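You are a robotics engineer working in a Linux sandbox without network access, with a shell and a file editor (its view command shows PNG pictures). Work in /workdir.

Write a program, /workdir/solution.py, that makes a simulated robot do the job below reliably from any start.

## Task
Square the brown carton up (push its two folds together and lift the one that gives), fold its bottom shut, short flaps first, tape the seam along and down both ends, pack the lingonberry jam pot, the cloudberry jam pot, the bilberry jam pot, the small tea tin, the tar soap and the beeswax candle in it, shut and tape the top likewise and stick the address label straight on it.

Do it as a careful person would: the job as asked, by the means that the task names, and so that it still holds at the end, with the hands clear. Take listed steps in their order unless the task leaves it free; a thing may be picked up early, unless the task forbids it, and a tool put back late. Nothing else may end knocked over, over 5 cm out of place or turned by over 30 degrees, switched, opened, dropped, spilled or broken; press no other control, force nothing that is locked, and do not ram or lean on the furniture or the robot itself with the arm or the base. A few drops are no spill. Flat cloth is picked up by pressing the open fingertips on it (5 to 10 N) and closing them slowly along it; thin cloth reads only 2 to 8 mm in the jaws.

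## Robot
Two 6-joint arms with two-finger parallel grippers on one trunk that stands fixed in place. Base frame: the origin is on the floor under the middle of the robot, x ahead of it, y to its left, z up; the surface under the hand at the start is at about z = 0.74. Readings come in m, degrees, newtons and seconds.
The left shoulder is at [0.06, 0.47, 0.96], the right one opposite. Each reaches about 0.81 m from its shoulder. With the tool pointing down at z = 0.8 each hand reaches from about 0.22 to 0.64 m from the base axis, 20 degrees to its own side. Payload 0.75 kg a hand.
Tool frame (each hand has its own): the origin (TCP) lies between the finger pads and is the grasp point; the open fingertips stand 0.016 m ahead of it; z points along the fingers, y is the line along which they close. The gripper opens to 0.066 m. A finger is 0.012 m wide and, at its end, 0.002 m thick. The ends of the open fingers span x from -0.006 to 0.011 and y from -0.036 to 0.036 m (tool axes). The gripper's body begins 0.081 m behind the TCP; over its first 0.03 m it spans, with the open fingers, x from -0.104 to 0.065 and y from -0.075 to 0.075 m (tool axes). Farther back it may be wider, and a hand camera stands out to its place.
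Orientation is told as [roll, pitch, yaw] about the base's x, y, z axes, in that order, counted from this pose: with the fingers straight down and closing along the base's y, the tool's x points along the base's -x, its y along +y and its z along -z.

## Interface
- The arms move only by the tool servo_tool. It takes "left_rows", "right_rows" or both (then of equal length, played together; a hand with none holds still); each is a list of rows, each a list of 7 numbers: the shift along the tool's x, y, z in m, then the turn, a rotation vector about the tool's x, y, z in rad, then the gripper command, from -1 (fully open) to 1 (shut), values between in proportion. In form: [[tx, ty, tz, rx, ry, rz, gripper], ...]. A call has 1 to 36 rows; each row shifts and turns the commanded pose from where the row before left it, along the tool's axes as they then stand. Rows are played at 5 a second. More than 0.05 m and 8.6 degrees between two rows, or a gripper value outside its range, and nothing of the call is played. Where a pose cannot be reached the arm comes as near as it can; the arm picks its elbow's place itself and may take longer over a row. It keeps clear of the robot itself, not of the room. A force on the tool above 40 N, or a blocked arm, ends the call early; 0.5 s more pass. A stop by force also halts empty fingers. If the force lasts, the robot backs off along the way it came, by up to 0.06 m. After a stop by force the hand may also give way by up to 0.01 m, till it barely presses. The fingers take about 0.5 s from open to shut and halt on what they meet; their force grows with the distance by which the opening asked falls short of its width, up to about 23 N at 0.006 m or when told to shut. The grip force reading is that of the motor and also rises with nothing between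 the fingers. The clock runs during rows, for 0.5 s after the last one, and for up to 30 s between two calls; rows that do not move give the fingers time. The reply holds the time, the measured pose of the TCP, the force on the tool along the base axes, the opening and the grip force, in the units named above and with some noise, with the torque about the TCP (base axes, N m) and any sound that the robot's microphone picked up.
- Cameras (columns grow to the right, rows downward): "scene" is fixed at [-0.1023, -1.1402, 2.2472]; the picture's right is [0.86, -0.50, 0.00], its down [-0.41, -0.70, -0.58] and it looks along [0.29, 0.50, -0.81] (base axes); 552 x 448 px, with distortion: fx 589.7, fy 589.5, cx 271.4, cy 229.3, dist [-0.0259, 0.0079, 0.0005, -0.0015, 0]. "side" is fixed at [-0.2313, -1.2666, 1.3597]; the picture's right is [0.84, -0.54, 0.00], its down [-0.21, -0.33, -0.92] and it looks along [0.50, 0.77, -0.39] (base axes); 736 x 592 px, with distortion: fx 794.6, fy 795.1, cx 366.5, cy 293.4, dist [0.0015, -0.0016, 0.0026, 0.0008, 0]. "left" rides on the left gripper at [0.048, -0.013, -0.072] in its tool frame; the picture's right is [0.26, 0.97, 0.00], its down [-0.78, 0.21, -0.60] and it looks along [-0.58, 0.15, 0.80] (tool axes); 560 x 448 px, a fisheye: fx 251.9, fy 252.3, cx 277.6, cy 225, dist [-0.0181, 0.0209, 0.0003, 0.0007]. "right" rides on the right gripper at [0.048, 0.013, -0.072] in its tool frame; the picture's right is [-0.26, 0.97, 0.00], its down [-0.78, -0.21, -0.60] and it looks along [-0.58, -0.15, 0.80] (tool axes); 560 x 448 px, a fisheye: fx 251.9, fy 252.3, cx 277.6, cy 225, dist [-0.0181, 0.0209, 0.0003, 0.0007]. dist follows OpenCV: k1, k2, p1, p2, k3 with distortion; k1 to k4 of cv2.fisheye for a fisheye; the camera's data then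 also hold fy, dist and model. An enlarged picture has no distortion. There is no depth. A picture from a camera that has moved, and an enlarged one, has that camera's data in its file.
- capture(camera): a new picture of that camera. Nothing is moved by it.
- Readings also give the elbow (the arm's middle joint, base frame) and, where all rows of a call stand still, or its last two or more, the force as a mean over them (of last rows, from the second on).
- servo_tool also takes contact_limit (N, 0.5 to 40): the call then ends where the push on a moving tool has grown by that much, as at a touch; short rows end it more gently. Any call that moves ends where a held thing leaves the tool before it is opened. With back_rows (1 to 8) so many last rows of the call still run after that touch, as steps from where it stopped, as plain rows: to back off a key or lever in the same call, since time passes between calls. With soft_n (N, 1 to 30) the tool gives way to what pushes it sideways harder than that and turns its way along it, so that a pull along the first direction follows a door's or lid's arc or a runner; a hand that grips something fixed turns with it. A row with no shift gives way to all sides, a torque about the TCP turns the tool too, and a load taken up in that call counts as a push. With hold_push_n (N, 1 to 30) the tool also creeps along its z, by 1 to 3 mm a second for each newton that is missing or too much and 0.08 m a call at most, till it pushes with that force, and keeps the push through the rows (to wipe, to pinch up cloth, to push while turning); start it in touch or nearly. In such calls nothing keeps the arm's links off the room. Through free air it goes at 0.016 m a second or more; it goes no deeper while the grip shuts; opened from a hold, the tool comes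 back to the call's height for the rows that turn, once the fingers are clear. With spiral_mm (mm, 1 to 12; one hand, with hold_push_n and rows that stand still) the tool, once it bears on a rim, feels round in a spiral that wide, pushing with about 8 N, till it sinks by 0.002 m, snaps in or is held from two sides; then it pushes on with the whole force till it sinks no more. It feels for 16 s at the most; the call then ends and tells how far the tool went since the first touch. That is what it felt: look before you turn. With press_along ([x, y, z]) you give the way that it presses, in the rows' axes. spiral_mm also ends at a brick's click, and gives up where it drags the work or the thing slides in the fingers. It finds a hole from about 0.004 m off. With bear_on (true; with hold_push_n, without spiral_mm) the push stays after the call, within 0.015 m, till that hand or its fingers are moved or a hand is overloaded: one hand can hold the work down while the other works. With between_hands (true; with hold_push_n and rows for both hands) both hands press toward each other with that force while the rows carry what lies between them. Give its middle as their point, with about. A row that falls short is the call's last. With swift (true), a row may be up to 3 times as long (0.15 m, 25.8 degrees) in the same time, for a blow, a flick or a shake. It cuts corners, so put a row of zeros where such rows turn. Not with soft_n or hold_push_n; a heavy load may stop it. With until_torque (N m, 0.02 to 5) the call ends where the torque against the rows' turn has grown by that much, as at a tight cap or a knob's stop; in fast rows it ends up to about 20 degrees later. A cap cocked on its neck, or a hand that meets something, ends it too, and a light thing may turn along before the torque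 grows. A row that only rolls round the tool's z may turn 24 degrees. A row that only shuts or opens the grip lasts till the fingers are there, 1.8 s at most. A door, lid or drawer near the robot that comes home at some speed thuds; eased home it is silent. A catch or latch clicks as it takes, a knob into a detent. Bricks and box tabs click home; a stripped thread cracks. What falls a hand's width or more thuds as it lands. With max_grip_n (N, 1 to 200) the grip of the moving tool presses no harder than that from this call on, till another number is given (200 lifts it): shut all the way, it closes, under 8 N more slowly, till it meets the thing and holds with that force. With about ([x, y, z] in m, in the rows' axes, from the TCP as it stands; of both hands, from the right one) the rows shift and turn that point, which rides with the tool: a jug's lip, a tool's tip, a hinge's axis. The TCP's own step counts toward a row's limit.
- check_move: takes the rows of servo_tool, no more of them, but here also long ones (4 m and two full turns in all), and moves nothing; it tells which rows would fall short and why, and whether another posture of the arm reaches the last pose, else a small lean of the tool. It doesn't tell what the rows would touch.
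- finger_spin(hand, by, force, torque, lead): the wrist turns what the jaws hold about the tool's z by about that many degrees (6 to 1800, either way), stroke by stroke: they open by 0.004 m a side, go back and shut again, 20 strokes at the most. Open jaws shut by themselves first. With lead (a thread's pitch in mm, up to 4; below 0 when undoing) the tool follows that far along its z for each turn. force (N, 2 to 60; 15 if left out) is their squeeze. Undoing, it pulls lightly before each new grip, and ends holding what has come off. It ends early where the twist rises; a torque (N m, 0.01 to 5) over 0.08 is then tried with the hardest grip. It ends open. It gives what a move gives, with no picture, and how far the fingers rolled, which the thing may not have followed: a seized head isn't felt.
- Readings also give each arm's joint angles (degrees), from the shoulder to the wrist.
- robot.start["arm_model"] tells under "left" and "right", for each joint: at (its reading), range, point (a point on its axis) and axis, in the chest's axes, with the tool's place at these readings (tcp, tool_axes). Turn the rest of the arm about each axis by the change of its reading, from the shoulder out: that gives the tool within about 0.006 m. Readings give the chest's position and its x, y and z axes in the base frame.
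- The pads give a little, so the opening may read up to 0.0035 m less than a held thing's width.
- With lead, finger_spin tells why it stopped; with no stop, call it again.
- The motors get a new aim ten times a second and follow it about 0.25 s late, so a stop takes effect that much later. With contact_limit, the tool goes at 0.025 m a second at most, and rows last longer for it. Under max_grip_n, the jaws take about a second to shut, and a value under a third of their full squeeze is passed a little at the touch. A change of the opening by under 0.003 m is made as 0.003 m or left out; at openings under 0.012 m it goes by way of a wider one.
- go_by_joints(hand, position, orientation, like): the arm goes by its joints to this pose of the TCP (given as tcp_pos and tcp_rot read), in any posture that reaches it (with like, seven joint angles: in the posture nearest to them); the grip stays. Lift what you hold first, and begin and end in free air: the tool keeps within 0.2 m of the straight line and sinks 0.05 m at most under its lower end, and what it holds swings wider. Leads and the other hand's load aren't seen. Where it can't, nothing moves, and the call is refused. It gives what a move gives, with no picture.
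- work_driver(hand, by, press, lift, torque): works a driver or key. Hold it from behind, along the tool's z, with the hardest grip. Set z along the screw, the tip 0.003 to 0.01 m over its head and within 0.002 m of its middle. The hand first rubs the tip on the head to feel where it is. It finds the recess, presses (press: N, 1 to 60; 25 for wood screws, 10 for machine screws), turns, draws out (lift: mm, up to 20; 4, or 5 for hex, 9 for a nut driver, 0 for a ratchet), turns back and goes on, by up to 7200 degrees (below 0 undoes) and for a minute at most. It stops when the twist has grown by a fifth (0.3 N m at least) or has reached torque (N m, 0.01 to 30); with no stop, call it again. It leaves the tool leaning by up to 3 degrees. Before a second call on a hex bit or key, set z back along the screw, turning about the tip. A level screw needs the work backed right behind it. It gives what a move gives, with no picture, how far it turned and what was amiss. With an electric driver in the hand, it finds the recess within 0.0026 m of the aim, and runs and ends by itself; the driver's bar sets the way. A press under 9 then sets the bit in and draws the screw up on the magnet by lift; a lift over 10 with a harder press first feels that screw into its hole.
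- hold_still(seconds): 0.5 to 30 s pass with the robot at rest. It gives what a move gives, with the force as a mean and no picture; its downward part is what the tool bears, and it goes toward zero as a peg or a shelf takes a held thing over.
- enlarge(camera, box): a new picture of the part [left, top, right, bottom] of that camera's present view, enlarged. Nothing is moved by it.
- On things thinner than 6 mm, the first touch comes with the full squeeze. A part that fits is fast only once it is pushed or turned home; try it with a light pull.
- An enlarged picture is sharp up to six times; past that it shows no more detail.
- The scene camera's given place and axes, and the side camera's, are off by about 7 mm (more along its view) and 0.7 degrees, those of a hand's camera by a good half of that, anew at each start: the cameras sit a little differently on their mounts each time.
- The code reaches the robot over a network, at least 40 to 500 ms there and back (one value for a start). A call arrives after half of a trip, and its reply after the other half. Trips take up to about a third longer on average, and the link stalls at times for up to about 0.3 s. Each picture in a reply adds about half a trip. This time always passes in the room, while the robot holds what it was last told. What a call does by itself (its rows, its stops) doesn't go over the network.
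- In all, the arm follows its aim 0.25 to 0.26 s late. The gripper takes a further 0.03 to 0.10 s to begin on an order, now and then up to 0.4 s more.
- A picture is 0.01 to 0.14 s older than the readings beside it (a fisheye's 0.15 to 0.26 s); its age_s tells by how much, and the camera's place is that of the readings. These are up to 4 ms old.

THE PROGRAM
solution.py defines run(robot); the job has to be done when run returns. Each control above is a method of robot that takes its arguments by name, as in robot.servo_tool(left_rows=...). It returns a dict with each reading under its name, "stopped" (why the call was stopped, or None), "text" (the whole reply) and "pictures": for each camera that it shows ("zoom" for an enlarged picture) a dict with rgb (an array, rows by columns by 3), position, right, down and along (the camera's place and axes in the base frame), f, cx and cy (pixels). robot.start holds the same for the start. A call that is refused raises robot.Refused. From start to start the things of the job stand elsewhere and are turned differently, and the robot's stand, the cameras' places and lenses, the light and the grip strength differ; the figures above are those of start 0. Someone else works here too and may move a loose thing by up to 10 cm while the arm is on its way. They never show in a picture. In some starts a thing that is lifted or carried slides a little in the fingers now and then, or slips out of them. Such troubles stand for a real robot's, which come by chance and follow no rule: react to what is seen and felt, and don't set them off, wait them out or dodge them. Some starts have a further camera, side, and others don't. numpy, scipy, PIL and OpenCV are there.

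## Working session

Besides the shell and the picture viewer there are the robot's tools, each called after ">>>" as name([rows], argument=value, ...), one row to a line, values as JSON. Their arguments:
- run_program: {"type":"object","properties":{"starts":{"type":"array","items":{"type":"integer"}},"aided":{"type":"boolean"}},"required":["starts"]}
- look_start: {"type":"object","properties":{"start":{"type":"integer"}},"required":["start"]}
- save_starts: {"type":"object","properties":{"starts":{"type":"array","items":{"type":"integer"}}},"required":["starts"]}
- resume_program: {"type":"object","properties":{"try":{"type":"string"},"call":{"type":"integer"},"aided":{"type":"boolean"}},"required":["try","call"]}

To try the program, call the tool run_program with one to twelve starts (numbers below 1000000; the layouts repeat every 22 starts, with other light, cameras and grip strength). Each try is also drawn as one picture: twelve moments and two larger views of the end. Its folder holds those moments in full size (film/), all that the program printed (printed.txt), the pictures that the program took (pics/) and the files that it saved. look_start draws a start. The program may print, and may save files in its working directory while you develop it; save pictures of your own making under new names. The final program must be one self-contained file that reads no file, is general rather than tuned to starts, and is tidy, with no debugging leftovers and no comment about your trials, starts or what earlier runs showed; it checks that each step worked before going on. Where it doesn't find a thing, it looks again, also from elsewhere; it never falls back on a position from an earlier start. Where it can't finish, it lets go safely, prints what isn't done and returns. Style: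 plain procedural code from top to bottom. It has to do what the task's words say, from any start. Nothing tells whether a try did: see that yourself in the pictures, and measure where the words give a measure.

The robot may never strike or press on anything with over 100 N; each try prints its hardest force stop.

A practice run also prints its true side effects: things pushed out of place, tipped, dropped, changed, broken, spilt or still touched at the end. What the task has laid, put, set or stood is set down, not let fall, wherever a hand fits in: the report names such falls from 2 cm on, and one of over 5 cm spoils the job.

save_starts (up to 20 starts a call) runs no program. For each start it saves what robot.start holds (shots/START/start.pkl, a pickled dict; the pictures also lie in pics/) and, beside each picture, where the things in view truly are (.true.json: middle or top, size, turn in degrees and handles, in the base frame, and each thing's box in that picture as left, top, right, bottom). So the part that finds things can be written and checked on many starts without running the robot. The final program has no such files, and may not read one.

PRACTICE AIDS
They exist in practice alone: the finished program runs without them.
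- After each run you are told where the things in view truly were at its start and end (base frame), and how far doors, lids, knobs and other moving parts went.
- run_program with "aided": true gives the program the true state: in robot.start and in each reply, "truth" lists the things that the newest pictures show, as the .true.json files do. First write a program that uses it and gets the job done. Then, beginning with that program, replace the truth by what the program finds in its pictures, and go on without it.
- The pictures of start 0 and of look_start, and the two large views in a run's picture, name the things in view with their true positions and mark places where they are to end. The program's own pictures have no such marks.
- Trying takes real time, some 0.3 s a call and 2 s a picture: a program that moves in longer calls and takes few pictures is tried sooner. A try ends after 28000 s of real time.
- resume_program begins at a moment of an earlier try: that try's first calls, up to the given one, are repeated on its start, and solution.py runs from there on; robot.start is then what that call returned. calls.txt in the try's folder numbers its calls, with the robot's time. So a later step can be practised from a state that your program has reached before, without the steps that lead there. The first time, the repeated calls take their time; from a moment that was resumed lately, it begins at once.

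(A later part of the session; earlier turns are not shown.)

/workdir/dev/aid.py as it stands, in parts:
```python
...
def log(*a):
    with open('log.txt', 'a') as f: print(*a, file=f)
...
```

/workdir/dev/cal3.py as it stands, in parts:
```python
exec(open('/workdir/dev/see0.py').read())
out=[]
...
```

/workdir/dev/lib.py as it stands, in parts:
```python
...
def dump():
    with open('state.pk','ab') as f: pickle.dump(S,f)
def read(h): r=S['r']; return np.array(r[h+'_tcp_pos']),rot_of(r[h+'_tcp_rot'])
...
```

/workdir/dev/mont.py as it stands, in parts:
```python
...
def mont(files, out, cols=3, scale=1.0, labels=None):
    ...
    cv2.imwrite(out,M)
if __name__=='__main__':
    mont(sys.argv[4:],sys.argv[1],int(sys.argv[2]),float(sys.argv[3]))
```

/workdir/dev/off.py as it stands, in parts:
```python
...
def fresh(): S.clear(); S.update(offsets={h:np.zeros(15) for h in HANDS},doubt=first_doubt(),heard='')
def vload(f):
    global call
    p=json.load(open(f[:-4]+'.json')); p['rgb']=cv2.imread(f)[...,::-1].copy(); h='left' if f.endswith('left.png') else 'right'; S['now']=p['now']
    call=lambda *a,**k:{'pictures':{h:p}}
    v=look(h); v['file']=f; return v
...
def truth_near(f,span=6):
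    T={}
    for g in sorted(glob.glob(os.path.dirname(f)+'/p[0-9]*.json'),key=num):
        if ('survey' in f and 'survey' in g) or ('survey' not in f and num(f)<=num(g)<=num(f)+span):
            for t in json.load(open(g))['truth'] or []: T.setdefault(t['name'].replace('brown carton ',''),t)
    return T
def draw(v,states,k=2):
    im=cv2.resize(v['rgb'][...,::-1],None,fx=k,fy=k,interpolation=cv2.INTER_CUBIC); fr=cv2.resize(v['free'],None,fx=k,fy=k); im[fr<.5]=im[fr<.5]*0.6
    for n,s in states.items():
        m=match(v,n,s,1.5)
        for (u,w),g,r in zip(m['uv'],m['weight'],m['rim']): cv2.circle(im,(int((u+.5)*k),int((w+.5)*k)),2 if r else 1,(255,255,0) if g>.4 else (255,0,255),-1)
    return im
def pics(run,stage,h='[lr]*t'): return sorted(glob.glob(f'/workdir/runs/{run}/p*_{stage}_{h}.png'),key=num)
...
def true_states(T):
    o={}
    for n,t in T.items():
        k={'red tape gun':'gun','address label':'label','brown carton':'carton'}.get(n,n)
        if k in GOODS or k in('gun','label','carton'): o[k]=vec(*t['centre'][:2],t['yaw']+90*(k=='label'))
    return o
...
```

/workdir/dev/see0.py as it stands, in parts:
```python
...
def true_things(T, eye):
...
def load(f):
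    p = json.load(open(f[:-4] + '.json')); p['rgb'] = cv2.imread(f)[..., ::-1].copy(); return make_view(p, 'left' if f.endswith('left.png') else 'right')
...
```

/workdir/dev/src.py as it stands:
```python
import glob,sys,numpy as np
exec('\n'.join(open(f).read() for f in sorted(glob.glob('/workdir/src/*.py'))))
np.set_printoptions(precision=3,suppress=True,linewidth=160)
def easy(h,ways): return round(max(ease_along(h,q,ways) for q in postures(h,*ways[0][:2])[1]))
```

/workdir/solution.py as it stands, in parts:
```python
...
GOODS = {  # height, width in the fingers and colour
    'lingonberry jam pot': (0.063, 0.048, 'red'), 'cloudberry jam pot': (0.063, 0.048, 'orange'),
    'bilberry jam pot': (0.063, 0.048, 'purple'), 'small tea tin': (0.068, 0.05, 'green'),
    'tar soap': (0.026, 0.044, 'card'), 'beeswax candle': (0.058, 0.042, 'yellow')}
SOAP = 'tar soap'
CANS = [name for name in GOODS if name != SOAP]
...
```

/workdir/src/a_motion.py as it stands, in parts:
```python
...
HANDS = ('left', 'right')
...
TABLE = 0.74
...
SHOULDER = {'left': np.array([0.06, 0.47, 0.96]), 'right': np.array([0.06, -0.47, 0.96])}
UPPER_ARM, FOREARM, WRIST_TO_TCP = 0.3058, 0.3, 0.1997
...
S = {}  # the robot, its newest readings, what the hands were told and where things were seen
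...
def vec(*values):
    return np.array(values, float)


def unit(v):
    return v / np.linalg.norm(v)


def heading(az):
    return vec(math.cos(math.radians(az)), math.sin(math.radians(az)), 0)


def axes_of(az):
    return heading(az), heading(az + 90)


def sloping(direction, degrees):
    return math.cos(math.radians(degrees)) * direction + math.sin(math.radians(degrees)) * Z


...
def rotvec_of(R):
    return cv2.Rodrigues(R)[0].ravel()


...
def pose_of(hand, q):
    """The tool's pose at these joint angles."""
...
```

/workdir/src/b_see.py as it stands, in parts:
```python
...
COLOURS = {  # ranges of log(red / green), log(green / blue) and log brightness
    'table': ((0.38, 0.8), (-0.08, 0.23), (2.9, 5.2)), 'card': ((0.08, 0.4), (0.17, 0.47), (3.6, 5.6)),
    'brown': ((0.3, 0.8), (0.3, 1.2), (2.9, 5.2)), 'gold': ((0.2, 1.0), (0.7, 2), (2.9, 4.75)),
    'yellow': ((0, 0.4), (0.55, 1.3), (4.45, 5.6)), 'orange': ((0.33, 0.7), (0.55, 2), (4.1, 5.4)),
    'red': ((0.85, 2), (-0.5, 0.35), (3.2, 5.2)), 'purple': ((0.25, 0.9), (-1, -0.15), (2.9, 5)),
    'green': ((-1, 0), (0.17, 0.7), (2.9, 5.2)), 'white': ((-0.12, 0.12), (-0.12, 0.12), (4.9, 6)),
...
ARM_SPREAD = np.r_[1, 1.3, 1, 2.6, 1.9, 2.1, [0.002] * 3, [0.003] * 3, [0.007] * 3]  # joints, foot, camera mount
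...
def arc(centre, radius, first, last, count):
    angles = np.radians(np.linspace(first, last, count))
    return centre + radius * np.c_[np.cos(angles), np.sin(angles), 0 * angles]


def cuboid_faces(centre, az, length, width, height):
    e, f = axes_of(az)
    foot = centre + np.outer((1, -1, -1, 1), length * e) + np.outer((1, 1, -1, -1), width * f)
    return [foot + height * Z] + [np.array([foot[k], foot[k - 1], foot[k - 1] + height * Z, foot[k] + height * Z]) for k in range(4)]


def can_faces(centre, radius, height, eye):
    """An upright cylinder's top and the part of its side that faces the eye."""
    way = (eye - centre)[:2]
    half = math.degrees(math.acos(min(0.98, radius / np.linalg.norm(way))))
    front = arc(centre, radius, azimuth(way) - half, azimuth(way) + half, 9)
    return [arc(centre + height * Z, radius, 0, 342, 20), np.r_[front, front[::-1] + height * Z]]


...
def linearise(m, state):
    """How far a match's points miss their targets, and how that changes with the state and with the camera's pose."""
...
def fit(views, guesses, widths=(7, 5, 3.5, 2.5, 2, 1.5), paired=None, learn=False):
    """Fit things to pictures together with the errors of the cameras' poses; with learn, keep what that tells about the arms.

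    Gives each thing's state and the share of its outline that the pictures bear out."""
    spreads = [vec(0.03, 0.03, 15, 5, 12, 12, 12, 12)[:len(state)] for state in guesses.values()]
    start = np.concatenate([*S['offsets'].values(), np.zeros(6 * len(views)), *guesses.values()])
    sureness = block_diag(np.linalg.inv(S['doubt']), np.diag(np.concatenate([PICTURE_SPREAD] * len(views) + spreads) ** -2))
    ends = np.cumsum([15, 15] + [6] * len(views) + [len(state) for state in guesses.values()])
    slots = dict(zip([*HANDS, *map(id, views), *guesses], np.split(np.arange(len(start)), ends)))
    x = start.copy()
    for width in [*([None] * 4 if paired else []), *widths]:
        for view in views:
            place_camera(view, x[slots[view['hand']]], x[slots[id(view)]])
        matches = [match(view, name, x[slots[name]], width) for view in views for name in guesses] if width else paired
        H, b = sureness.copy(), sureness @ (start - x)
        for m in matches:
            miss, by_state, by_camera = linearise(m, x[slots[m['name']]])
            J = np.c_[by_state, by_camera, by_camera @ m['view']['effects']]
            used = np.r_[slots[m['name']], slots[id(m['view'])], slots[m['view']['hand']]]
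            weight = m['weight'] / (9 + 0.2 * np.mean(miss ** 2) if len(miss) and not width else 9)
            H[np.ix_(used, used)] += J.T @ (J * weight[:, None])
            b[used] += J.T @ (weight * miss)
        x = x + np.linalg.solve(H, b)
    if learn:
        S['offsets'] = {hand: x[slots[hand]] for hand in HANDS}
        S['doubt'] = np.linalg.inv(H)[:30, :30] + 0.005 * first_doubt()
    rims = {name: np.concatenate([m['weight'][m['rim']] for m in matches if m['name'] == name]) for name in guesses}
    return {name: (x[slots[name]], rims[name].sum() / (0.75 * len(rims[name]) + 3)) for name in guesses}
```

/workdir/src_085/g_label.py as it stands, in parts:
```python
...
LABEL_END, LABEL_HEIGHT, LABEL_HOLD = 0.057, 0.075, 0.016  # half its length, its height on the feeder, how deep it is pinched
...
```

```bash
cd /workdir && cat > dev/cal4.py <<'EOF'
exec(open('/workdir/dev/see0.py').read())
np.set_printoptions(precision=1,suppress=True,linewidth=190)
D=pickle.load(open('dev/c3.pk','rb'))
def pts(h,q):
    lift=78.8-q[1]; el=SHOULDER[h]+UPPER_ARM*sloping(heading(q[0]),lift); p,R=pose_of(h,q); w=p-WRIST_TO_TCP*R[:,2]
    return el,w,p,R
def energy(h,q):
    el,w,p,R=pts(h,q); return 9.81*vec(0.5*(el+SHOULDER[h])[2]/2*1.0+ 0.5*el[2], 0.7*(el+w)[2]/2+0.3*w[2], 0.8*(p-0.125*R[:,2]-0.012*R[:,0])[2]).sum()
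def design(d):
    h,q,eye=d['hand'],d['q'],d['eye']; el,w,p,R=pts(h,q); cam=R.T@(eye-p); cols=[]
    for k in range(6):
        p1,R1=pose_of(h,q+np.eye(6)[k]*0.01); cols.append(np.r_[p1+R1@cam-eye,rotvec_of(R1@R.T)]/0.01)
    Jq=np.array(cols).T; tq=np.array([(energy(h,q+np.eye(6)[k]*0.01)-energy(h,q))/math.radians(0.01) for k in range(6)])
    B={'q':(Jq,[2]*6,1),'mrot':(np.r_[0*R,R*math.radians(1)],[.6]*3,1),'mpos':(np.r_[R*.001,0*R],[4]*3,1),'foot':(np.r_[np.eye(3)*.001,0*R],[4]*3,1),
       'footrot':(np.array([np.r_[np.cross(a,eye-SHOULDER[h]),a]*math.radians(1) for a in (X,Y)]).T,[.5]*2,1),
       'gain':(Jq*(q-vec(0,20,70,0,0,0))/100,[1]*6,1),
       'len':(np.array([np.r_[unit(el-SHOULDER[h]),0,0,0],np.r_[unit(w-el),0,0,0]]).T*.001,[3]*2,1),
       'grav':(-(Jq*tq)[:,1:],[.5,.5,2,2,2],0),'gravs':(-(Jq*tq)[:,1:],[.2,.2,1,1,1],1),'lash':(-(Jq*np.tanh(tq/0.05))[:,1:],[1]*5,0),
       'sin':(np.c_[Jq*np.sin(np.radians(q)),Jq*np.cos(np.radians(q))],[1]*12,1),
       'tpos':(np.r_[R*.001,0*R],[4]*3,0),'trot':(np.r_[0*R,R*math.radians(1)],[.6]*3,0),'wpos':(np.r_[np.eye(3)*.001,0*R],[4]*3,0),'slen':(np.array([np.r_[unit(el-SHOULDER[h]),0,0,0],np.r_[unit(w-el),0,0,0]]).T*.001,[3]*2,0)}
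    return B
groups=sorted({(d['run'].split('_')[1],d['hand']) for d in D})
for d in D: d['B']=design(d); d['g']=groups.index((d['run'].split('_')[1],d['hand']))
def solve(names,show=False,fl=(0.001,0.2)):
    B0=D[0]['B']; sl={}; n=0; sig=[]
    for k in names:
        for g in range(len(groups)) if B0[k][2] else [None]: sl[k,g]=slice(n,n+len(B0[k][1])); n+=len(B0[k][1]); sig+=B0[k][1]
    for d in D:
        J=np.zeros((6,n))
        for k in names: J[:,sl[k,d['g'] if B0[k][2] else None]]=d['B'][k][0]
        d['J']=J; d['w']=1
    floor=np.diag(np.r_[[fl[0]]*3,np.radians([fl[1]]*3)]**2)
    for it in range(8):
        H=np.diag(1/np.array(sig,float)**2); b=np.zeros(n)
        for d in D: W=np.linalg.inv(d['C']+floor)*d['w']; H+=d['J'].T@W@d['J']; b+=d['J'].T@W@d['e']
        x=np.linalg.solve(H,b)
        for d in D: d['r']=d['e']-d['J']@x; d['m']=d['r']@np.linalg.inv(d['C']+floor)@d['r']; d['w']=1/(1+d['m']/15)
    r=np.array([d['r'] for d in D]); good=np.array([np.sqrt(np.diag(d['C']))[:3].max()<0.003 for d in D])
    ev=sum(10.5*np.log(1+d['m']/15) for d in D)+0.5*((x/sig)**2).sum()+0.5*np.linalg.slogdet(H)[1]+np.log(sig).sum()
    print(names,'res',1.48*np.median(np.abs(r[good]),0)*[1e3,1e3,1e3,573,573,573],'nll %.0f'%ev,'good',good.sum(),'out',sum(d['m']>30 for d in D))
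    if show:
        for g,nm in enumerate(groups): print('  ',nm,*[x[sl[k,g]] for k in names if B0[k][2]])
        for k in names:
            if not B0[k][2]: print('  ',k,np.round(x[sl[k,None]],2).tolist())
    return x,sl
if __name__=='__main__':
    base=['q','mrot','mpos']; solve(base,True)
    for k in D[0]['B']:
        if k not in base: solve(base+[k])
EOF
python3 dev/cal4.py
```

```text
['q', 'mrot', 'mpos'] res [4.9 3.2 4.  5.4 9.2 3.3] nll 2532 good 179 out 78
   ('start1', 'left') [-0.1 -0.3  0.9 -0.7 -1.9  1.9] [ 0.  -0.2  0.1] [-2.   4.3  1.3]
   ('start1', 'right') [ 2.   0.8 -0.4 -4.3 -1.8  3.9] [ 0.3 -0.2  0.3] [-4.4  2.9 -1.1]
   ('start11', 'left') [-0.4  1.  -0.7  2.9  1.9  0.2] [-0.2  0.6  0.1] [-5.9  0.1  0.3]
   ('start11', 'right') [-0.4  0.7 -0.6  0.   1.4  0.4] [ 0.1 -0.4  0.1] [ 0.4 -2.8  1.4]
   ('start20', 'left') [ 0.6 -0.3  0.5 -3.  -1.7 -0.3] [-0.6  0.2 -0.1] [ 2.   1.5 -6.6]
   ('start20', 'right') [ 0.5 -1.   1.6 -0.6 -3.5  2. ] [ 0.3 -0.2  0.2] [  6.9   1.1 -10.3]
['q', 'mrot', 'mpos', 'foot'] res [3.2 2.6 3.7 4.9 6.7 3.2] nll 2219 good 179 out 57
['q', 'mrot', 'mpos', 'footrot'] res [4.4 2.9 3.7 4.4 8.1 3.1] nll 2310 good 179 out 60
['q', 'mrot', 'mpos', 'gain'] res [4.2 2.6 3.9 5.3 8.5 3.7] nll 2497 good 179 out 77
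['q', 'mrot', 'mpos', 'len'] res [4.3 3.  3.4 5.  7.9 3.3] nll 2438 good 179 out 71
['q', 'mrot', 'mpos', 'grav'] res [4.8 2.8 4.  4.8 8.9 2.8] nll 2507 good 179 out 77
['q', 'mrot', 'mpos', 'gravs'] res [4.8 2.9 4.1 5.5 8.3 3.1] nll 2475 good 179 out 72
['q', 'mrot', 'mpos', 'lash'] res [4.9 3.  4.  4.8 8.9 2.9] nll 2522 good 179 out 76
['q', 'mrot', 'mpos', 'sin'] res [3.8 2.8 3.8 5.5 8.8 3.6] nll 2505 good 179 out 68
['q', 'mrot', 'mpos', 'tpos'] res [4.9 3.2 4.  5.5 9.2 3.3] nll 2533 good 179 out 79
['q', 'mrot', 'mpos', 'trot'] res [4.9 3.2 4.  5.4 9.2 3.3] nll 2534 good 179 out 78
['q', 'mrot', 'mpos', 'wpos'] res [5.  3.2 3.7 5.6 9.  3.4] nll 2495 good 179 out 79
['q', 'mrot', 'mpos', 'slen'] res [5.  3.1 3.8 5.4 9.4 3.4] nll 2532 good 179 out 79
```

```bash
cd /workdir && cat > /tmp/a.py <<'EOF'
__name__='x'
exec(open('/workdir/dev/cal4.py').read())
base=['q','mrot','mpos','foot']
for step in range(3):
    for k in D[0]['B']:
        if k not in base: solve(base+[k])
    break
x,sl=solve(['q','mrot','mpos','foot','footrot','grav','gain','len'],True)
EOF
python3 /tmp/a.py; for r in 1 11 20; do grep -m3 -i chest runs/086_start$r/calls.txt | cut -c1-200; done; head -c 1500 runs/086_start1/calls.txt
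```

```text
['q', 'mrot', 'mpos', 'foot', 'footrot'] res [2.8 2.5 2.7 4.1 5.5 2.9] nll 1980 good 179 out 42
['q', 'mrot', 'mpos', 'foot', 'gain'] res [3.3 2.3 3.3 4.7 6.6 3.1] nll 2226 good 179 out 48
['q', 'mrot', 'mpos', 'foot', 'len'] res [3.3 2.4 3.3 5.  7.  3.2] nll 2208 good 179 out 52
['q', 'mrot', 'mpos', 'foot', 'grav'] res [3.3 2.7 3.5 4.4 6.  3. ] nll 2192 good 179 out 54
['q', 'mrot', 'mpos', 'foot', 'gravs'] res [3.2 2.3 3.2 4.8 5.5 3.1] nll 2182 good 179 out 52
['q', 'mrot', 'mpos', 'foot', 'lash'] res [3.2 2.7 3.7 4.5 6.8 3.2] nll 2210 good 179 out 56
['q', 'mrot', 'mpos', 'foot', 'sin'] res [3.4 2.4 3.2 4.2 6.6 2.7] nll 2256 good 179 out 46
['q', 'mrot', 'mpos', 'foot', 'tpos'] res [3.3 2.6 3.7 5.  6.7 3.1] nll 2222 good 179 out 57
['q', 'mrot', 'mpos', 'foot', 'trot'] res [3.2 2.6 3.7 4.9 6.7 3.1] nll 2221 good 179 out 57
['q', 'mrot', 'mpos', 'foot', 'wpos'] res [3.3 2.7 3.7 4.9 6.7 3.2] nll 2221 good 179 out 56
['q', 'mrot', 'mpos', 'foot', 'slen'] res [3.3 2.6 3.5 4.8 6.8 3.1] nll 2220 good 179 out 56
['q', 'mrot', 'mpos', 'foot', 'footrot', 'grav', 'gain', 'len'] res [2.8 2.3 2.8 4.2 5.1 2.4] nll 2014 good 179 out 40
   ('start1', 'left') [ 0.1 -0.5 -0.3 -0.8 -1.9  2.1] [ 0.1 -0.4  0.1] [-1.   4.6  1.8] [-2.4 -1.5  5.9] [0.7 0.6] [-0.2 -0.1  0.7 -0.1  0.1 -0. ] [-0.8 -2.9]
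   ('start1', 'right') [ 1.5  0.9 -2.  -4.4 -1.8  3.4] [ 0.4 -0.4  0.2] [-4.   2.5  4.3] [-10.8  -0.8   7.1] [0.3 1. ] [-0.3 -1.6 -0.1 -0.  -0.1  0.1] [-1.9  0.4]
   ('start11', 'left') [-1.  -0.3 -0.1  2.8  1.9 -0.3] [-0.4  0.2  0. ] [-2.9 -1.8 -0.7] [11.2 -2.5  5.8] [0.7 0.5] [-0.  -0.8 -0.   0.  -0.3  0. ] [-2.5 -2.7]
   ('start11', 'right') [ 0.1  0.7 -1.2 -0.4  1.4  0.6] [ 0.4 -0.4  0.1] [ 0.4 -1.3  1. ] [ 4.  -4.   2.6] [0.8 1.2] [-0.3 -0.3  0.5 -0.   0.3  0. ] [ 2.1 -0.3]
   ('start20', 'left') [ 0.9 -1.6  0.4 -2.9 -1.7  0. ] [-0.7  0.1 -0. ] [ 2.4  1.6 -6.2] [-1.3 -2.2  4.5] [0.6 1.2] [-0.1 -0.2 -0.2 -0.   0.  -0.1] [-1.5 -0.3]
   ('start20', 'right') [-0.6 -0.7 -0.2 -0.9 -3.4  1.2] [0.4 0.  0.1] [ 4.4  2.9 -8.8] [-11.8   3.3  -1.4] [0.5 0.3] [ 0.3 -0.4  0.7  0.1  0.4  0.1] [-1.6  0.7]
   grav [0.04, 0.02, 0.15, 0.16, 0.33]
1 1.5 s go_by_joints
2 1.6 s capture
3 2.9 s go_by_joints
4 3.0 s capture
5 4.7 s go_by_joints
6 4.8 s capture
7 7.5 s go_by_joints
8 7.6 s capture
9 9.2 s go_by_joints
10 9.4 s capture
11 11.0 s go_by_joints
12 13.3 s go_by_joints
13 13.4 s capture
14 14.9 s go_by_joints
15 15.1 s capture
16 16.4 s go_by_joints
17 16.5 s capture
18 18.9 s go_by_joints
19 19.1 s capture
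20 21.0 s go_by_joints
21 21.2 s capture
22 22.6 s go_by_joints
23 22.7 s capture
24 24.0 s go_by_joints
25 24.2 s capture
26 26.6 s go_by_joints
27 26.8 s capture
28 28.6 s go_by_joints
29 32.7 s go_by_joints
30 33.9 s servo_tool
31 34.1 s capture
32 36.9 s go_by_joints
33 38.1 s servo_tool
34 38.3 s capture
35 41.8 s go_by_joints
36 43.1 s servo_tool
37 43.2 s capture
38 48.7 s go_by_joints
39 49.9 s servo_tool
40 50.1 s capture
41 52.0 s go_by_joints
42 53.2 s servo_tool
43 53.4 s capture
44 57.5 s go_by_joints
45 58.8 s servo_tool
46 58.9 s capture
47 63.0 s go_by_joints
48 64.2 s servo_tool
49 64.3 s capture
50 68.2 s go_by_joints
51 69.5 s servo_tool
52 69.6 s capture
53 72.7 s go_by_joints
54 73.9 s servo_tool
55 74.0 s capture
56 77.0 s go_by_joints
57 78.3 s servo_tool
58 78.4 s capture
59 81.5 s go_by_joints
60 82.7 s servo_tool
61 82.9 s capture
62 89.2 s go_by_joints
63 90.5 s servo_tool
64 90.6 s capture
65 92.4 s go_by_joints
66 93.7 s servo_tool
67 93.8 s capture
68 95.7 s go_by_joints
69 96.9 s servo_tool
70 97.0 s capture
71 98.8 s go_by_joints
72 100.1 s servo_tool
73 100.2 s capture
74 103.6
```

```bash
cd /workdir && cat > /tmp/a.py <<'EOF'
__name__='x'
exec(open('/workdir/dev/cal4.py').read())
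sys.path.insert(0,'dev'); from mont import mont
x,sl=solve(['q','mrot','mpos','foot','footrot'],True)
L=[d for d in D if d['run']=='086_start1' and d['hand']=='right']
for d in L: print(d['f'][-22:-10],d['q'].round(),'n%4d'%d['n'],'sd',np.sqrt(np.diag(d['C']))[:3]*1000,'r',d['r']*[1e3,1e3,1e3,57.3,57.3,57.3],'m%.0f'%d['m'])
EOF
python3 /tmp/a.py; cat dev/mont.py
```

```text
['q', 'mrot', 'mpos', 'foot', 'footrot'] res [2.8 2.5 2.7 4.1 5.5 2.9] nll 1980 good 179 out 42
   ('start1', 'left') [ 0.2 -0.6  0.6 -0.7 -1.9  2.1] [ 0.1 -0.4  0.1] [-1.   4.6  3.3] [-2.8 -0.1  5.8] [0.7 0.5]
   ('start1', 'right') [ 1.4  0.9 -1.6 -4.4 -1.8  3.4] [ 0.4 -0.4  0.2] [-4.1  2.5  3.6] [-9.2  0.2  3.8] [0.2 1.1]
   ('start11', 'left') [-1.  -0.6  0.3  2.8  1.9 -0.4] [-0.4  0.2  0. ] [-3.1 -1.7  0.6] [10.1 -0.4  3.6] [0.9 0.6]
   ('start11', 'right') [-0.1  0.6 -0.5 -0.4  1.4  0.6] [ 0.4 -0.3  0.1] [ 0.1 -1.4 -0.1] [ 5.5 -2.5  3.5] [0.8 1.2]
   ('start20', 'left') [ 0.9 -1.1  0.3 -2.9 -1.7  0.1] [-0.7  0.1 -0. ] [ 2.4  1.5 -4.2] [-2.2  0.2  5.6] [0.7 1.2]
   ('start20', 'right') [-0.5 -0.3  0.3 -0.9 -3.4  1.2] [0.3 0.  0.1] [ 4.4  2.5 -9.2] [-12.6   3.2  -2.2] [0.5 0.2]
/p015_survey [-27.  -3.  99.   8.  70. -29.] n 139 sd [6.1 3.2 4. ] r [ 21.7 -14.7  -9.5   2.2   2.3   1.5] m41
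/p017_survey [ -6. -14. 108.   0.  87.  -7.] n 285 sd [3.9 2.6 2.3] r [  3.8 -14.2  -2.8   1.7  -0.2   0.7] m34
/p019_survey [ 16.   3.  92. -23.  92. 106.] n 113 sd [8.  4.4 3.6] r [ -8.9   4.1 -15.7  -2.1  -1.4   0.4] m28
/p021_survey [ 18. -11. 112. -14.  48.  25.] n 163 sd [5.8 3.8 2.9] r [ -1.4 -18.2  -5.7  -0.   11.2  -0.8] m2073
/p023_survey [ 34.   0.  95. -11.  71.  36.] n 329 sd [2.6 1.8 1.2] r [ 2.5  2.   3.9 -0.   0.7 -0.1] m10
/p025_survey [47. 10. 80. -0. 91. 47.] n 451 sd [2.6 1.4 1.2] r [ 5.8  3.3  1.4 -0.5  0.5  0.2] m10
/p027_survey [ 18.   2.  99.  33.  68. -72.] n 325 sd [2.8 1.8 2.3] r [-4.3  1.4 -2.4  0.1 -0.2 -0.3] m7
1/p128_calib [25. 13. 72.  0. 96. 88.] n 237 sd [5.5 2.5 1.8] r [-3.3  7.2 -6.8 -1.5 -0.5 -0.3] m18
1/p131_calib [  28.   24.   54.    2.  102. -148.] n 414 sd [3.1 2.  0.9] r [-9.4  6.4  5.2 -0.7 -1.3 -0.3] m30
1/p134_calib [ 73.   2. 110. 144. -69. -82.] n 436 sd [1.4 1.3 1.7] r [ 3.2  2.   0.7 -0.2  0.4 -0.3] m5
1/p137_calib [   2.   30.   71. -142.  -85.   -6.] n 405 sd [1.7 1.2 1.3] r [-7.   1.7  5.5 -0.3 -1.  -0.3] m23
1/p140_calib [ 64.  -2. 104. -22.  78.  -2.] n 394 sd [2.1 1.9 2. ] r [ 4.2  0.4  4.1  0.1  1.  -0.2] m8
1/p143_calib [ 25.  12.  95.   1.  79. 102.] n 182 sd [3.4 1.5 1.2] r [-7.6  3.4 -6.  -1.2 -1.4  0.2] m26
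1/p146_calib [ -69.    2.  129.   42.   86. -140.] n 409 sd [1.7 1.2 2. ] r [ 5.5  1.   0.7 -0.4  0.3  0.4] m16
1/p149_calib [   7.   20.   64.   11.  100. -103.] n 414 sd [3.3 1.7 1.7] r [-7.4 -2.5 -7.2  1.2 -0.9 -0.1] m26
1/p152_calib [  22.   12.   96.   -3.   72. -135.] n 282 sd [2.1 1.2 0.7] r [-2.1  1.2  3.3 -0.2 -0.7  0.2] m10
1/p155_calib [ 22.  -8. 101.  -7.  83.  54.] n 226 sd [4.6 3.  2.2] r [ 3.6 -0.7  4.7  0.1  0.9  0.1] m6
1/p158_calib [ 56. -11. 112. -21.  67.  61.] n 459 sd [1.9 1.5 1.5] r [ 4.3  2.9  2.5 -0.3  1.  -0.1] m8
1/p161_calib [ -7.  12.  94.  18.  76. -94.] n 413 sd [2.3 1.  1.2] r [-4.1 -8.9 -6.3  1.3 -0.5 -0.2] m53
1/p164_calib [  -7.   20.   66. -160.  -92.    9.] n 358 sd [2.8 2.2 2. ] r [-12.   -7.    2.7   0.4  -1.2  -0.6] m38
1/p167_calib [ 52.  44.  50. -21.  94. 107.] n 268 sd [1.3 0.7 1.3] r [-2.9 -3.8  4.7  1.7 -0.7  0.2] m41
1/p170_calib [ -31.    6.  120.   48.   82. -129.] n 397 sd [1.6 1.6 1.9] r [ 1.1  2.5 -7.1  0.5 -0.4  0.2] m14
1/p173_calib [11.  2. 95.  4. 77. 60.] n 202 sd [4.8 2.7 1.4] r [ 1.3  3.9 -6.4 -1.4  0.2 -0.6] m22
1/p176_calib [  17.  -12.  111.    7.   64. -112.] n 389 sd [3.4 1.6 2.2] r [-2.2 -3.2 -9.7  1.1 -0.5  0.3] m25
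1/p179_calib [ -37.    8.   97. -153.  -88.  154.] n 434 sd [2.4 1.1 1.7] r [ 2.4 -3.4 -4.2  0.5  0.2  0.2] m9
1/p182_calib [ 29.   7.  93. -15.  94. 132.] n 131 sd [4.6 4.5 3.4] r [ -7.    2.7 -16.2  -2.2  -0.9   0.4] m50
1/p185_calib [-4.  2. 90. 14. 92. 82.] n 169 sd [6.  4.  1.4] r [-7.3  5.  -6.2 -1.4 -0.9 -0.1] m22
1/p188_calib [ 48.  -8. 132. -45.  38.  79.] n 341 sd [1.1 1.  1.1] r [-1.9  0.4  1.7 -0.   0.6 -0.3] m13
1/p191_calib [ 54.  24.  99. -43.  74. 120.] n 187 sd [2.  1.3 1.7] r [ -3.2  -7.2 -27.5  -4.6   6.8  -5.1] m1987
1/p194_calib [ -12.   20.   90. -156.  -85.  -31.] n 380 sd [2.  1.  1.3] r [ 0.8 -0.7  8.1 -0.6 -1.1  0.5] m44
1/p197_calib [ 53. -20. 150. 131. -15. 150.] n 325 sd [1.2 1.2 2.5] r [ 3.5 -1.1 -2.8  0.2 -0.2  0.1] m9
1/p200_calib [-12.   1.  88.  16.  90.  96.] n 192 sd [6.  4.4 2.1] r [ -2.8 -23.9 -12.1   2.9  -0.2  -0.6] m40
1/p203_calib [-27.  -9. 125.  37.  63.  85.] n 279 sd [2.9 1.3 1.4] r [ 1.8 -6.2 -4.7  0.8  0.1  0.2] m18
1/p206_calib [ -10.   10.   90. -149.  -86.   79.] n 428 sd [2.5 1.3 1.6] r [ -6.1  -0.4 -10.5   1.   -0.6  -0.2] m39
1/p209_calib [ 44.   8. 107. -25.  66.  96.] n 215 sd [2.  1.4 1.3] r [ 5.1  5.   1.1 -0.6  1.1 -0.3] m13
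1/p212_calib [ 39. -36. 140.   0.  39.  89.] n 392 sd [2.  1.9 2. ] r [ 1.   3.   4.5  0.   0.8 -0.4] m14
1/p215_calib [-15.  12. 118.  53.  73. 144.] n 347 sd [1.8 1.1 1.7] r [ 0.6  1.6  2.3 -0.4 -0.4  0.3] m6
1/p218_calib [ 23.  24.  56.   3. 107.  23.] n 408 sd [3.  1.7 0.8] r [-5.2  3.5  3.3 -0.3 -0.8 -0. ] m18
1/p221_calib [  12.  -10.  101.   13.   86. -162.] n 421 sd [3.4 1.9 1.4] r [ 4.3  3.9  4.4 -0.6  0.1  0.6] m15
import sys, cv2, numpy as np
def mont(files, out, cols=3, scale=1.0, labels=None):
    ims=[]
    for i,f in enumerate(files):
        im=cv2.imread(f) if isinstance(f,str) else f
        if im is None: im=np.zeros((448,560,3),np.uint8)
        if scale!=1: im=cv2.resize(im,None,fx=scale,fy=scale,interpolation=cv2.INTER_AREA if scale<1 else cv2.INTER_CUBIC)
        im=im.copy()
        lab=labels[i] if labels else (f[-28:] if isinstance(f,str) else str(i))
        cv2.putText(im,lab,(4,14),0,0.45,(0,0,0),3); cv2.putText(im,lab,(4,14),0,0.45,(0,255,255),1)
        ims.append(im)
    h=max(i.shape[0] for i in ims); w=max(i.shape[1] for i in ims)
    rows=(len(ims)+cols-1)//cols
    M=np.zeros((rows*h,cols*w,3),np.uint8)
    for k,im in enumerate(ims):
        M[(k//cols)*h:(k//cols)*h+im.shape[0],(k%cols)*w:(k%cols)*w+im.shape[1]]=im
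    cv2.imwrite(out,M)
if __name__=='__main__':
    mont(sys.argv[4:],sys.argv[1],int(sys.argv[2]),float(sys.argv[3]))
```

```bash
cd /workdir && cat dev/dims.py; python3 - <<'EOF'
import json
T=json.load(open('/workdir/runs/086_start1/p025_survey_right.json'))
for t in T['truth']:
    if 'carton' in t['name']: print({k:v for k,v in t.items() if k not in('box',)})
print({k:v for k,v in T.items() if k not in('truth','now')})
EOF
```

```text
exec(open('/workdir/dev/off.py').read())
src=open('/workdir/src/b_see.py').read(); a=src.index('def fit(')
exec(src[a:].replace("spreads = [vec(0.03, 0.03, 15, 5, 12, 12, 12, 12)[:len(state)] for state in guesses.values()]","spreads = [np.r_[0.0006,0.0006,0.3,[0.3 if n=='carton' else .004]*(len(s)-3)] for n,s in guesses.items()]"))
_shape=shape
def shape(name,state,eye):
    c,az=vec(state[0],state[1],TABLE),state[2]; e,f=axes_of(az); d=state[3:]
    if name=='gun':
        roll=c+(.033+d[0])*e+(.0075+d[1])*f+(.005+d[2])*Z
        reds=[arc(roll+(.05+d[3]-d[2])*Z,.037+d[4],0,342,20),*cuboid_faces(c+(-.093+d[5])*e+(-.0175+d[6])*f+(.014+d[7])*Z,az,.06+d[8],.011+d[9],.03+d[10]-d[7])]
        return [('orange',x) for x in can_faces(roll,.054+d[11],.048+d[12]-d[2],eye)]+[('red',x) for x in reds]
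    if name in CANS:
        h,w,col=GOODS[name]; return [('yellow' if col=='yellow' else 'thing',x) for x in can_faces(c,w/2+d[0],h+d[1],eye)]
    if name==SOAP: return [('card',x) for x in cuboid_faces(c,az,.033+d[0],.022+d[1],.026+d[2])]
    return _shape(name,state,eye)
TH,G,E=pickle.load(open('dev/theta.pk','rb')); out={}
for run in ('085_start14','085_start8','084_start11','085_start1','085_start20','084_start9','084_start13'):
    fresh()
    for h in HANDS: t=TH[(run.split('_')[1],h)]; S['offsets'][h]=np.r_[t[:6],t[12:15]/1000,t[9:12]/1000,np.radians(t[6:9])]
    V=[vload(f) for f in pics(run,'survey')]; st=true_states(truth_near(V[0]['file']))
    st={n:np.r_[s,[1.5] if n=='carton' else [0]*(13 if n=='gun' else 3 if n==SOAP else 2 if n in CANS else 0)] for n,s in st.items()}
    r=fit(V,st,learn=True)
    for n in r: out.setdefault(n,[]).append(r[n][0][3:])
    print(run,[(S['offsets'][h][6:9]*1000).round(1) for h in HANDS])
np.set_printoptions(precision=1)
for n,o in out.items(): print(n,np.mean(o,0)*1000,np.std(o,0)*1000)
{'name': 'brown carton', 'centre': [0.45, -0.275, 0.742], 'size': [0.21, 0.096, 0.004], 'yaw': -90.0, 'tilt': 0, 'foot_top_z': [0.74, 0.743]}
{'name': 'brown carton inside', 'top': [0.408, -0.275, 0.818], 'size': [0.198, 0.138], 'yaw': -90.0}
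{'name': 'brown carton left bottom flap', 'centre': [0.367, -0.245, 0.748], 'handles': [[0.338, -0.269, 0.749]], 'moves': 'turns', 'axis': [0.0, -1.0, 0.03], 'pivot': [0.406, -0.245, 0.748], 'now': 0.0, 'shut_open': [90.0, 0.0]}
{'name': 'brown carton front bottom flap', 'centre': [0.364, -0.275, 0.742], 'handles': [[0.334, -0.241, 0.742]], 'moves': 'turns', 'axis': [0.0, 1.0, 0.0], 'pivot': [0.402, -0.275, 0.742], 'now': 0.0, 'shut_open': [90.0, 0.0]}
{'name': 'brown carton left wall', 'centre': [0.45, -0.245, 0.748], 'moves': 'turns', 'axis': [-1.0, 0.0, 0.0], 'pivot': [0.45, -0.32, 0.749], 'now': 2.0, 'shut_open': [90.0, 0.0]}
{'name': 'brown carton left top flap', 'centre': [0.532, -0.245, 0.748], 'handles': [[0.562, -0.245, 0.748]], 'moves': 'turns', 'axis': [0.0, 1.0, -0.03], 'pivot': [0.494, -0.245, 0.748], 'now': 0.0, 'shut_open': [90.0, 0.0]}
{'name': 'brown carton front top flap', 'centre': [0.536, -0.275, 0.742], 'handles': [[0.566, -0.275, 0.742]], 'moves': 'turns', 'axis': [0.0, -1.0, 0.0], 'pivot': [0.498, -0.275, 0.742], 'now': 0.0, 'shut_open': [90.0, 0.0]}
{'name': 'brown carton back bottom flap', 'centre': [0.363, -0.425, 0.751], 'handles': [[0.334, -0.459, 0.751]], 'moves': 'turns', 'axis': [0.0, -1.0, 0.0], 'pivot': [0.402, -0.425, 0.751], 'now': 0.0, 'shut_open': [90.0, 0.0]}
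{'name': 'brown carton back wall', 'centre': [0.45, -0.425, 0.751], 'moves': 'turns', 'axis': [-1.0, 0.0, 0.0], 'pivot': [0.45, -0.53, 0.749], 'now': 178.0, 'shut_open': [90.0, 0.0]}
{'position': [0.2907, -0.1568, 1.1159], 'right': [0.2525, 0.9675, -0.0145], 'down': [0.7819, -0.1952, 0.592], 'along': [0.5699, -0.1608, -0.8058], 'f': 251.9, 'cx': 277.6, 'cy': 225.0, 'fy': 252.3, 'dist': [-0.0181, 0.0209, 0.0003, 0.0007], 'model': 'fisheye', 'age_s': 0.217}
```

```bash
cd /workdir && cat > /tmp/a.py <<'EOF'
__name__='x'
exec(open('/workdir/dev/cal4.py').read())
sys.path.insert(0,'dev'); from mont import mont
T={}
for g in sorted(glob.glob(f'/workdir/runs/086_start1/p[0-9]*.json')):
    for t in json.load(open(g))['truth'] or []: T.setdefault(t['name'],t)
T=[t for k,t in T.items() if 'flap' not in k]
ims=[]
for d in D:
    if d['run']=='086_start1' and any(k in d['f'] for k in ('p161','p137')):
        v=load(d['f']); ims.append(draw(v,true_things(T,v['eye']+d['e'][:3]),d['e'],2)[:800,100:1020])
mont(ims,'/tmp/m.png',2)
EOF
python3 /tmp/a.py
```

```text
(no output)
```

View /tmp/m.png

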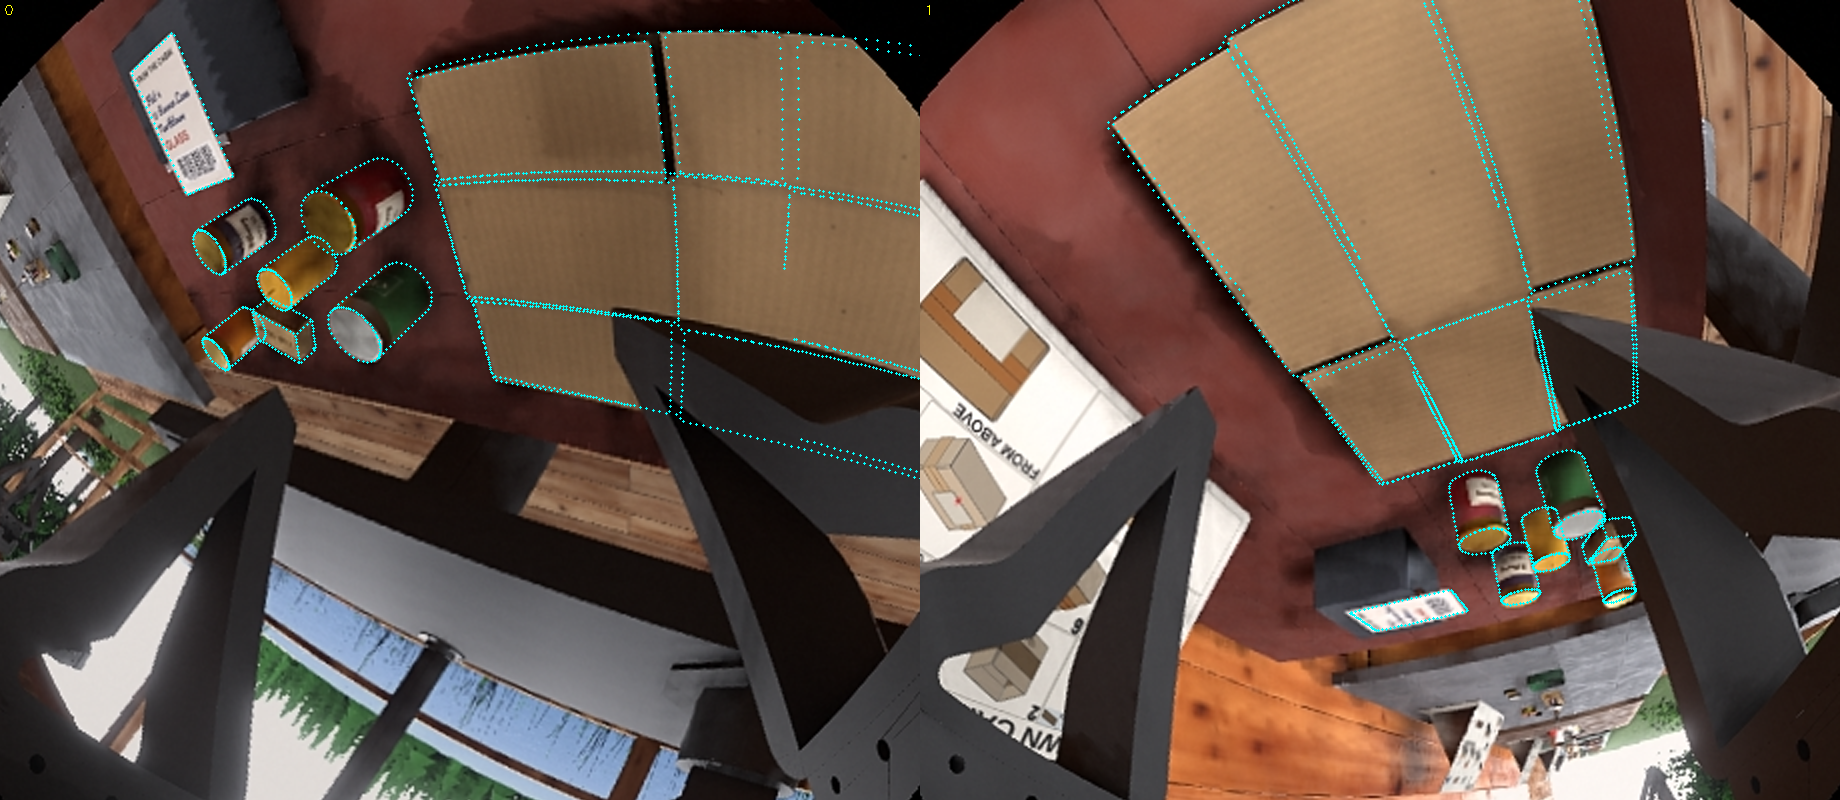

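```bash
cd /workdir && cat > dev/dims2.py <<'EOF'
exec(open('/workdir/dev/off.py').read())
src=open('/workdir/src/b_see.py').read(); a=src.index('def fit(')
exec(src[a:].replace("spreads = [vec(0.03, 0.03, 15, 5, 12, 12, 12, 12)[:len(state)] for state in guesses.values()]","spreads = [np.r_[0.0004,0.0004,0.3,[.004]*(len(s)-3)] for n,s in guesses.items()]")
  .replace("    rims = {","    global XX; XX=(x,slots,matches,H)\n    rims = {"))
_shape=shape
def rect(c,az,x0,x1,y,z0,z1):
    e,f=axes_of(az); return np.array([c+x*e+s*y*f+z*Z for x,s,z in((x0,1,z0),(x0,-1,z0),(x1,-1,z1),(x1,1,z1))])
def shape(name,state,eye):
    c,az=vec(state[0],state[1],TABLE),state[2]; e,f=axes_of(az); d=state[3:]
    if name=='carton':
        return [('carton',rect(c,az,-.106+d[0],.042+d[1],.121+d[2],.008+d[3],.008+d[3])),('carton',rect(c,az,.048+d[4],.256+d[5],.123+d[6],.011+d[7],.011+d[7]))]
    if name=='gun':
        roll=c+(.034+d[0])*e+(.0075+d[1])*f+(.004+d[2])*Z
        reds=[arc(roll+(.048+d[3]-d[2])*Z,.036+d[4],0,342,20),*cuboid_faces(c+(-.09+d[5])*e+(-.018+d[6])*f+(.013+d[7])*Z,az,.063+d[8],.0105+d[9],.029+d[10]-d[7])]
        return [('orange',x) for x in can_faces(roll,.055+d[11],.048+d[12]-d[2],eye)]+[('red',x) for x in reds]
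    if name=='label': return [('white',cuboid_faces(c+d[3]*e,az,LABEL_END+d[0],.038+d[1],LABEL_HEIGHT+d[2])[0])]
    if name in CANS:
        h,w,col=GOODS[name]; return [('yellow' if col=='yellow' else 'thing',x) for x in can_faces(c,w/2+d[0],h-.002+d[1],eye)]
    if name==SOAP: return [('card',x) for x in cuboid_faces(c,az,.033+d[0],.022+d[1],.026+d[2])]
    return _shape(name,state,eye)
TH,G,E=pickle.load(open('dev/theta.pk','rb')); out={}; np.set_printoptions(precision=1,linewidth=200)
PICTURE_SPREAD=np.r_[[0.002]*3,[0.007]*3]; ARM_SPREAD[6:9]=0.005
run=sys.argv[1]; fresh()
for h in HANDS: t=TH[(run.split('_')[1],h)]; S['offsets'][h]=np.r_[t[:6],t[12:15]/1000,t[9:12]/1000,np.radians(t[6:9])]
V=[vload(f) for f in pics(run,'survey')+pics(run,'calib')]; st=true_states(truth_near(V[0]['file']))
for v in V:
    for k in list(COLOURS):
        if k not in('white','orange','red','yellow','card'): del v[k]
N={'carton':8,'gun':13,'label':4,SOAP:3}
st={n:np.r_[s,[0]*N.get(n,2)] for n,s in st.items()}
r=fit(V,st,learn=True,widths=(7,5,3.5,2.5,2,1.5,1.5))
print(run)
for n in r: print('  ',n,(r[n][0][:2]-st[n][:2])*1000,round(r[n][0][2]-st[n][2],1),r[n][0][3:]*1000,round(r[n][1],2))
for h in HANDS: o=S['offsets'][h]; print('  ',h,o[:6],o[6:9]*1000,o[9:12]*1000,np.degrees(o[12:]))
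x,slots,matches,H=XX; own=np.array([x[slots[id(v)]] for v in V]); print('   own',own.std(0)*[1e3,1e3,1e3,573,573,573])
D=[]
for v in V:
    I=np.zeros((6,6)); b=np.zeros(6); n=0
    for m in matches:
        if m['view'] is v:
            miss,_,J=linearise(m,x[slots[m['name']]]); I+=J.T@(J*m['weight'][:,None])/9; b+=J.T@(m['weight']*miss)/9; n+=m['weight'].sum()
    e=np.r_[v['eye']-v['read'][0],rotvec_of(v['axes']@v['read'][1].T)]; I+=np.diag(1/vec(.03,.03,.03,.1,.1,.1)**2)
    if n>60: D.append(dict(run=run,f=v['file'],hand=v['hand'],q=v['q'],eye=v['read'][0],axes=v['read'][1],e=e+np.linalg.solve(I,b),C=np.linalg.inv(I),n=n))
pickle.dump(D,open(f'/tmp/d_{run}.pk','wb'))
EOF
(python3 dev/dims2.py 086_start1 > /tmp/o1; python3 dev/dims2.py 086_start20 > /tmp/o3) & time python3 dev/dims2.py 086_start11; wait; cat /tmp/o1 /tmp/o3
```

```text
086_start11
   carton [ 0. -0.] 0.4 [ 1.5  3.3  3.  -2.7 -2.4 -0.6  2.6 -1. ] 0.97
   lingonberry jam pot [0.2 0.2] 0.0 [-1. -2.] 0.92
   cloudberry jam pot [-0.4  0.3] 0.0 [ 0.2 -1.4] 0.95
   bilberry jam pot [-0.1  0.1] 0.0 [-0.3 -1.6] 0.87
   small tea tin [ 0.2 -0.3] 0.0 [-0.6 -1.3] 0.91
   tar soap [ 0.4 -0.1] -0.1 [ 0.1  0.2 -3. ] 0.82
   beeswax candle [-0.3 -0.3] 0.0 [ 0.8 -0.6] 0.94
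   label [0.  0.3] 0.1 [ 2.1  1.6 -2.6  1.3] 0.99
   gun [0. 0.] 0.1 [ 2.   1.2  0.5 -1.1  0.1  1.2  0.4 -0.5  0.5 -1.  -2.6  0.5 -0.9] 0.86
   left [-0.7  0.6 -0.1  3.   1.9 -0.2] [ 5.3 -1.8 -1.4] [-2.7 -1.2 -0.9] [-0.3  0.2  0. ]
   right [ 0.2 -0.   0.1 -0.1  1.3  0.8] [ 5.8 -1.1 -1.4] [ 0.6 -1.7  1. ] [ 0.3 -0.3  0.1]
   own [0.9 0.8 0.7 1.1 1.9 1. ]
086_start1
   carton [-0. -0.] 0.1 [ 1.2  3.6  2.6 -3.5 -1.7  0.2  2.9 -3. ] 0.93
   lingonberry jam pot [-0.1 -0.1] 0.0 [-0.7 -2.3] 0.85
   cloudberry jam pot [-0.2  0.2] 0.0 [ 0.1 -1.6] 0.84
   bilberry jam pot [-0.1 -0.5] 0.0 [-0.6 -2. ] 0.89
   small tea tin [0.1 0.2] 0.0 [-0.3 -1.7] 0.84
   tar soap [0.3 0.2] 0.2 [ 0.3  0.3 -2.8] 0.95
   beeswax candle [0.1 0. ] 0.0 [ 0.8 -0.3] 0.9
   label [0. 0.] 0.0 [ 1.7  1.4 -2.4  0.5] 0.99
   gun [ 0. -0.] 0.1 [ 2.1 -1.  -2.1 -4.6  0.7  2.3 -0.6 -3.7  0.4 -1.2 -5.9  0.7 -4.8] 0.75
   left [ 0.3  0.4  0.2 -0.6 -1.9  2.3] [-5.6 -0.7  1.2] [-1.   4.6  1. ] [ 0.1 -0.4  0.1]
   right [ 1.4  0.6 -0.9 -4.3 -1.9  3.5] [-9.4  0.8 -4.4] [-3.2  1.   2.2] [ 0.2 -0.4  0.3]
   own [0.6 0.5 0.5 1.1 1.1 0.9]
086_start20
   carton [ 0.5 -0.3] -0.1 [ 0.7  2.2  1.7 -2.6 -3.1 -0.9  2.9 -2.7] 0.92
   lingonberry jam pot [-0.2 -0.1] 0.0 [ 0.4 -2.4] 0.78
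   cloudberry jam pot [-0.6  0.3] 0.0 [ 0.4 -2.9] 0.85
   bilberry jam pot [-0.2 -0.3] 0.0 [-1.7 -3.4] 0.82
   small tea tin [-0.2  0.3] 0.0 [ 0.7 -2. ] 0.86
   tar soap [0.8 0.1] -0.0 [ 0.5  0.7 -2.8] 0.86
   beeswax candle [-0.1  0.2] 0.0 [ 1.  -1.2] 0.88
   label [ 0.1 -0.2] 0.1 [ 2.1  1.8 -2.3  0.2] 0.98
   gun [0. 0.] -0.1 [ 1.8  2.  -0.3 -3.5  0.3  1.8  1.1 -2.8 -1.7 -0.3 -6.3  0.7 -3.5] 0.8
   left [ 0.8 -0.2 -0.2 -2.9 -1.7  0. ] [-6.6  3.2 -4.4] [ 2.1  1.6 -4.4] [-0.7  0.2 -0. ]
   right [ 0.  -0.   0.1 -0.8 -3.5  1.9] [-11.7   1.4  -1.7] [  4.7   1.8 -12.2] [0.2 0.2 0.1]
   own [0.4 0.5 0.5 1.2 1.1 0.7]
real	0m23.570s
user	0m19.621s
sys	0m3.122s
```

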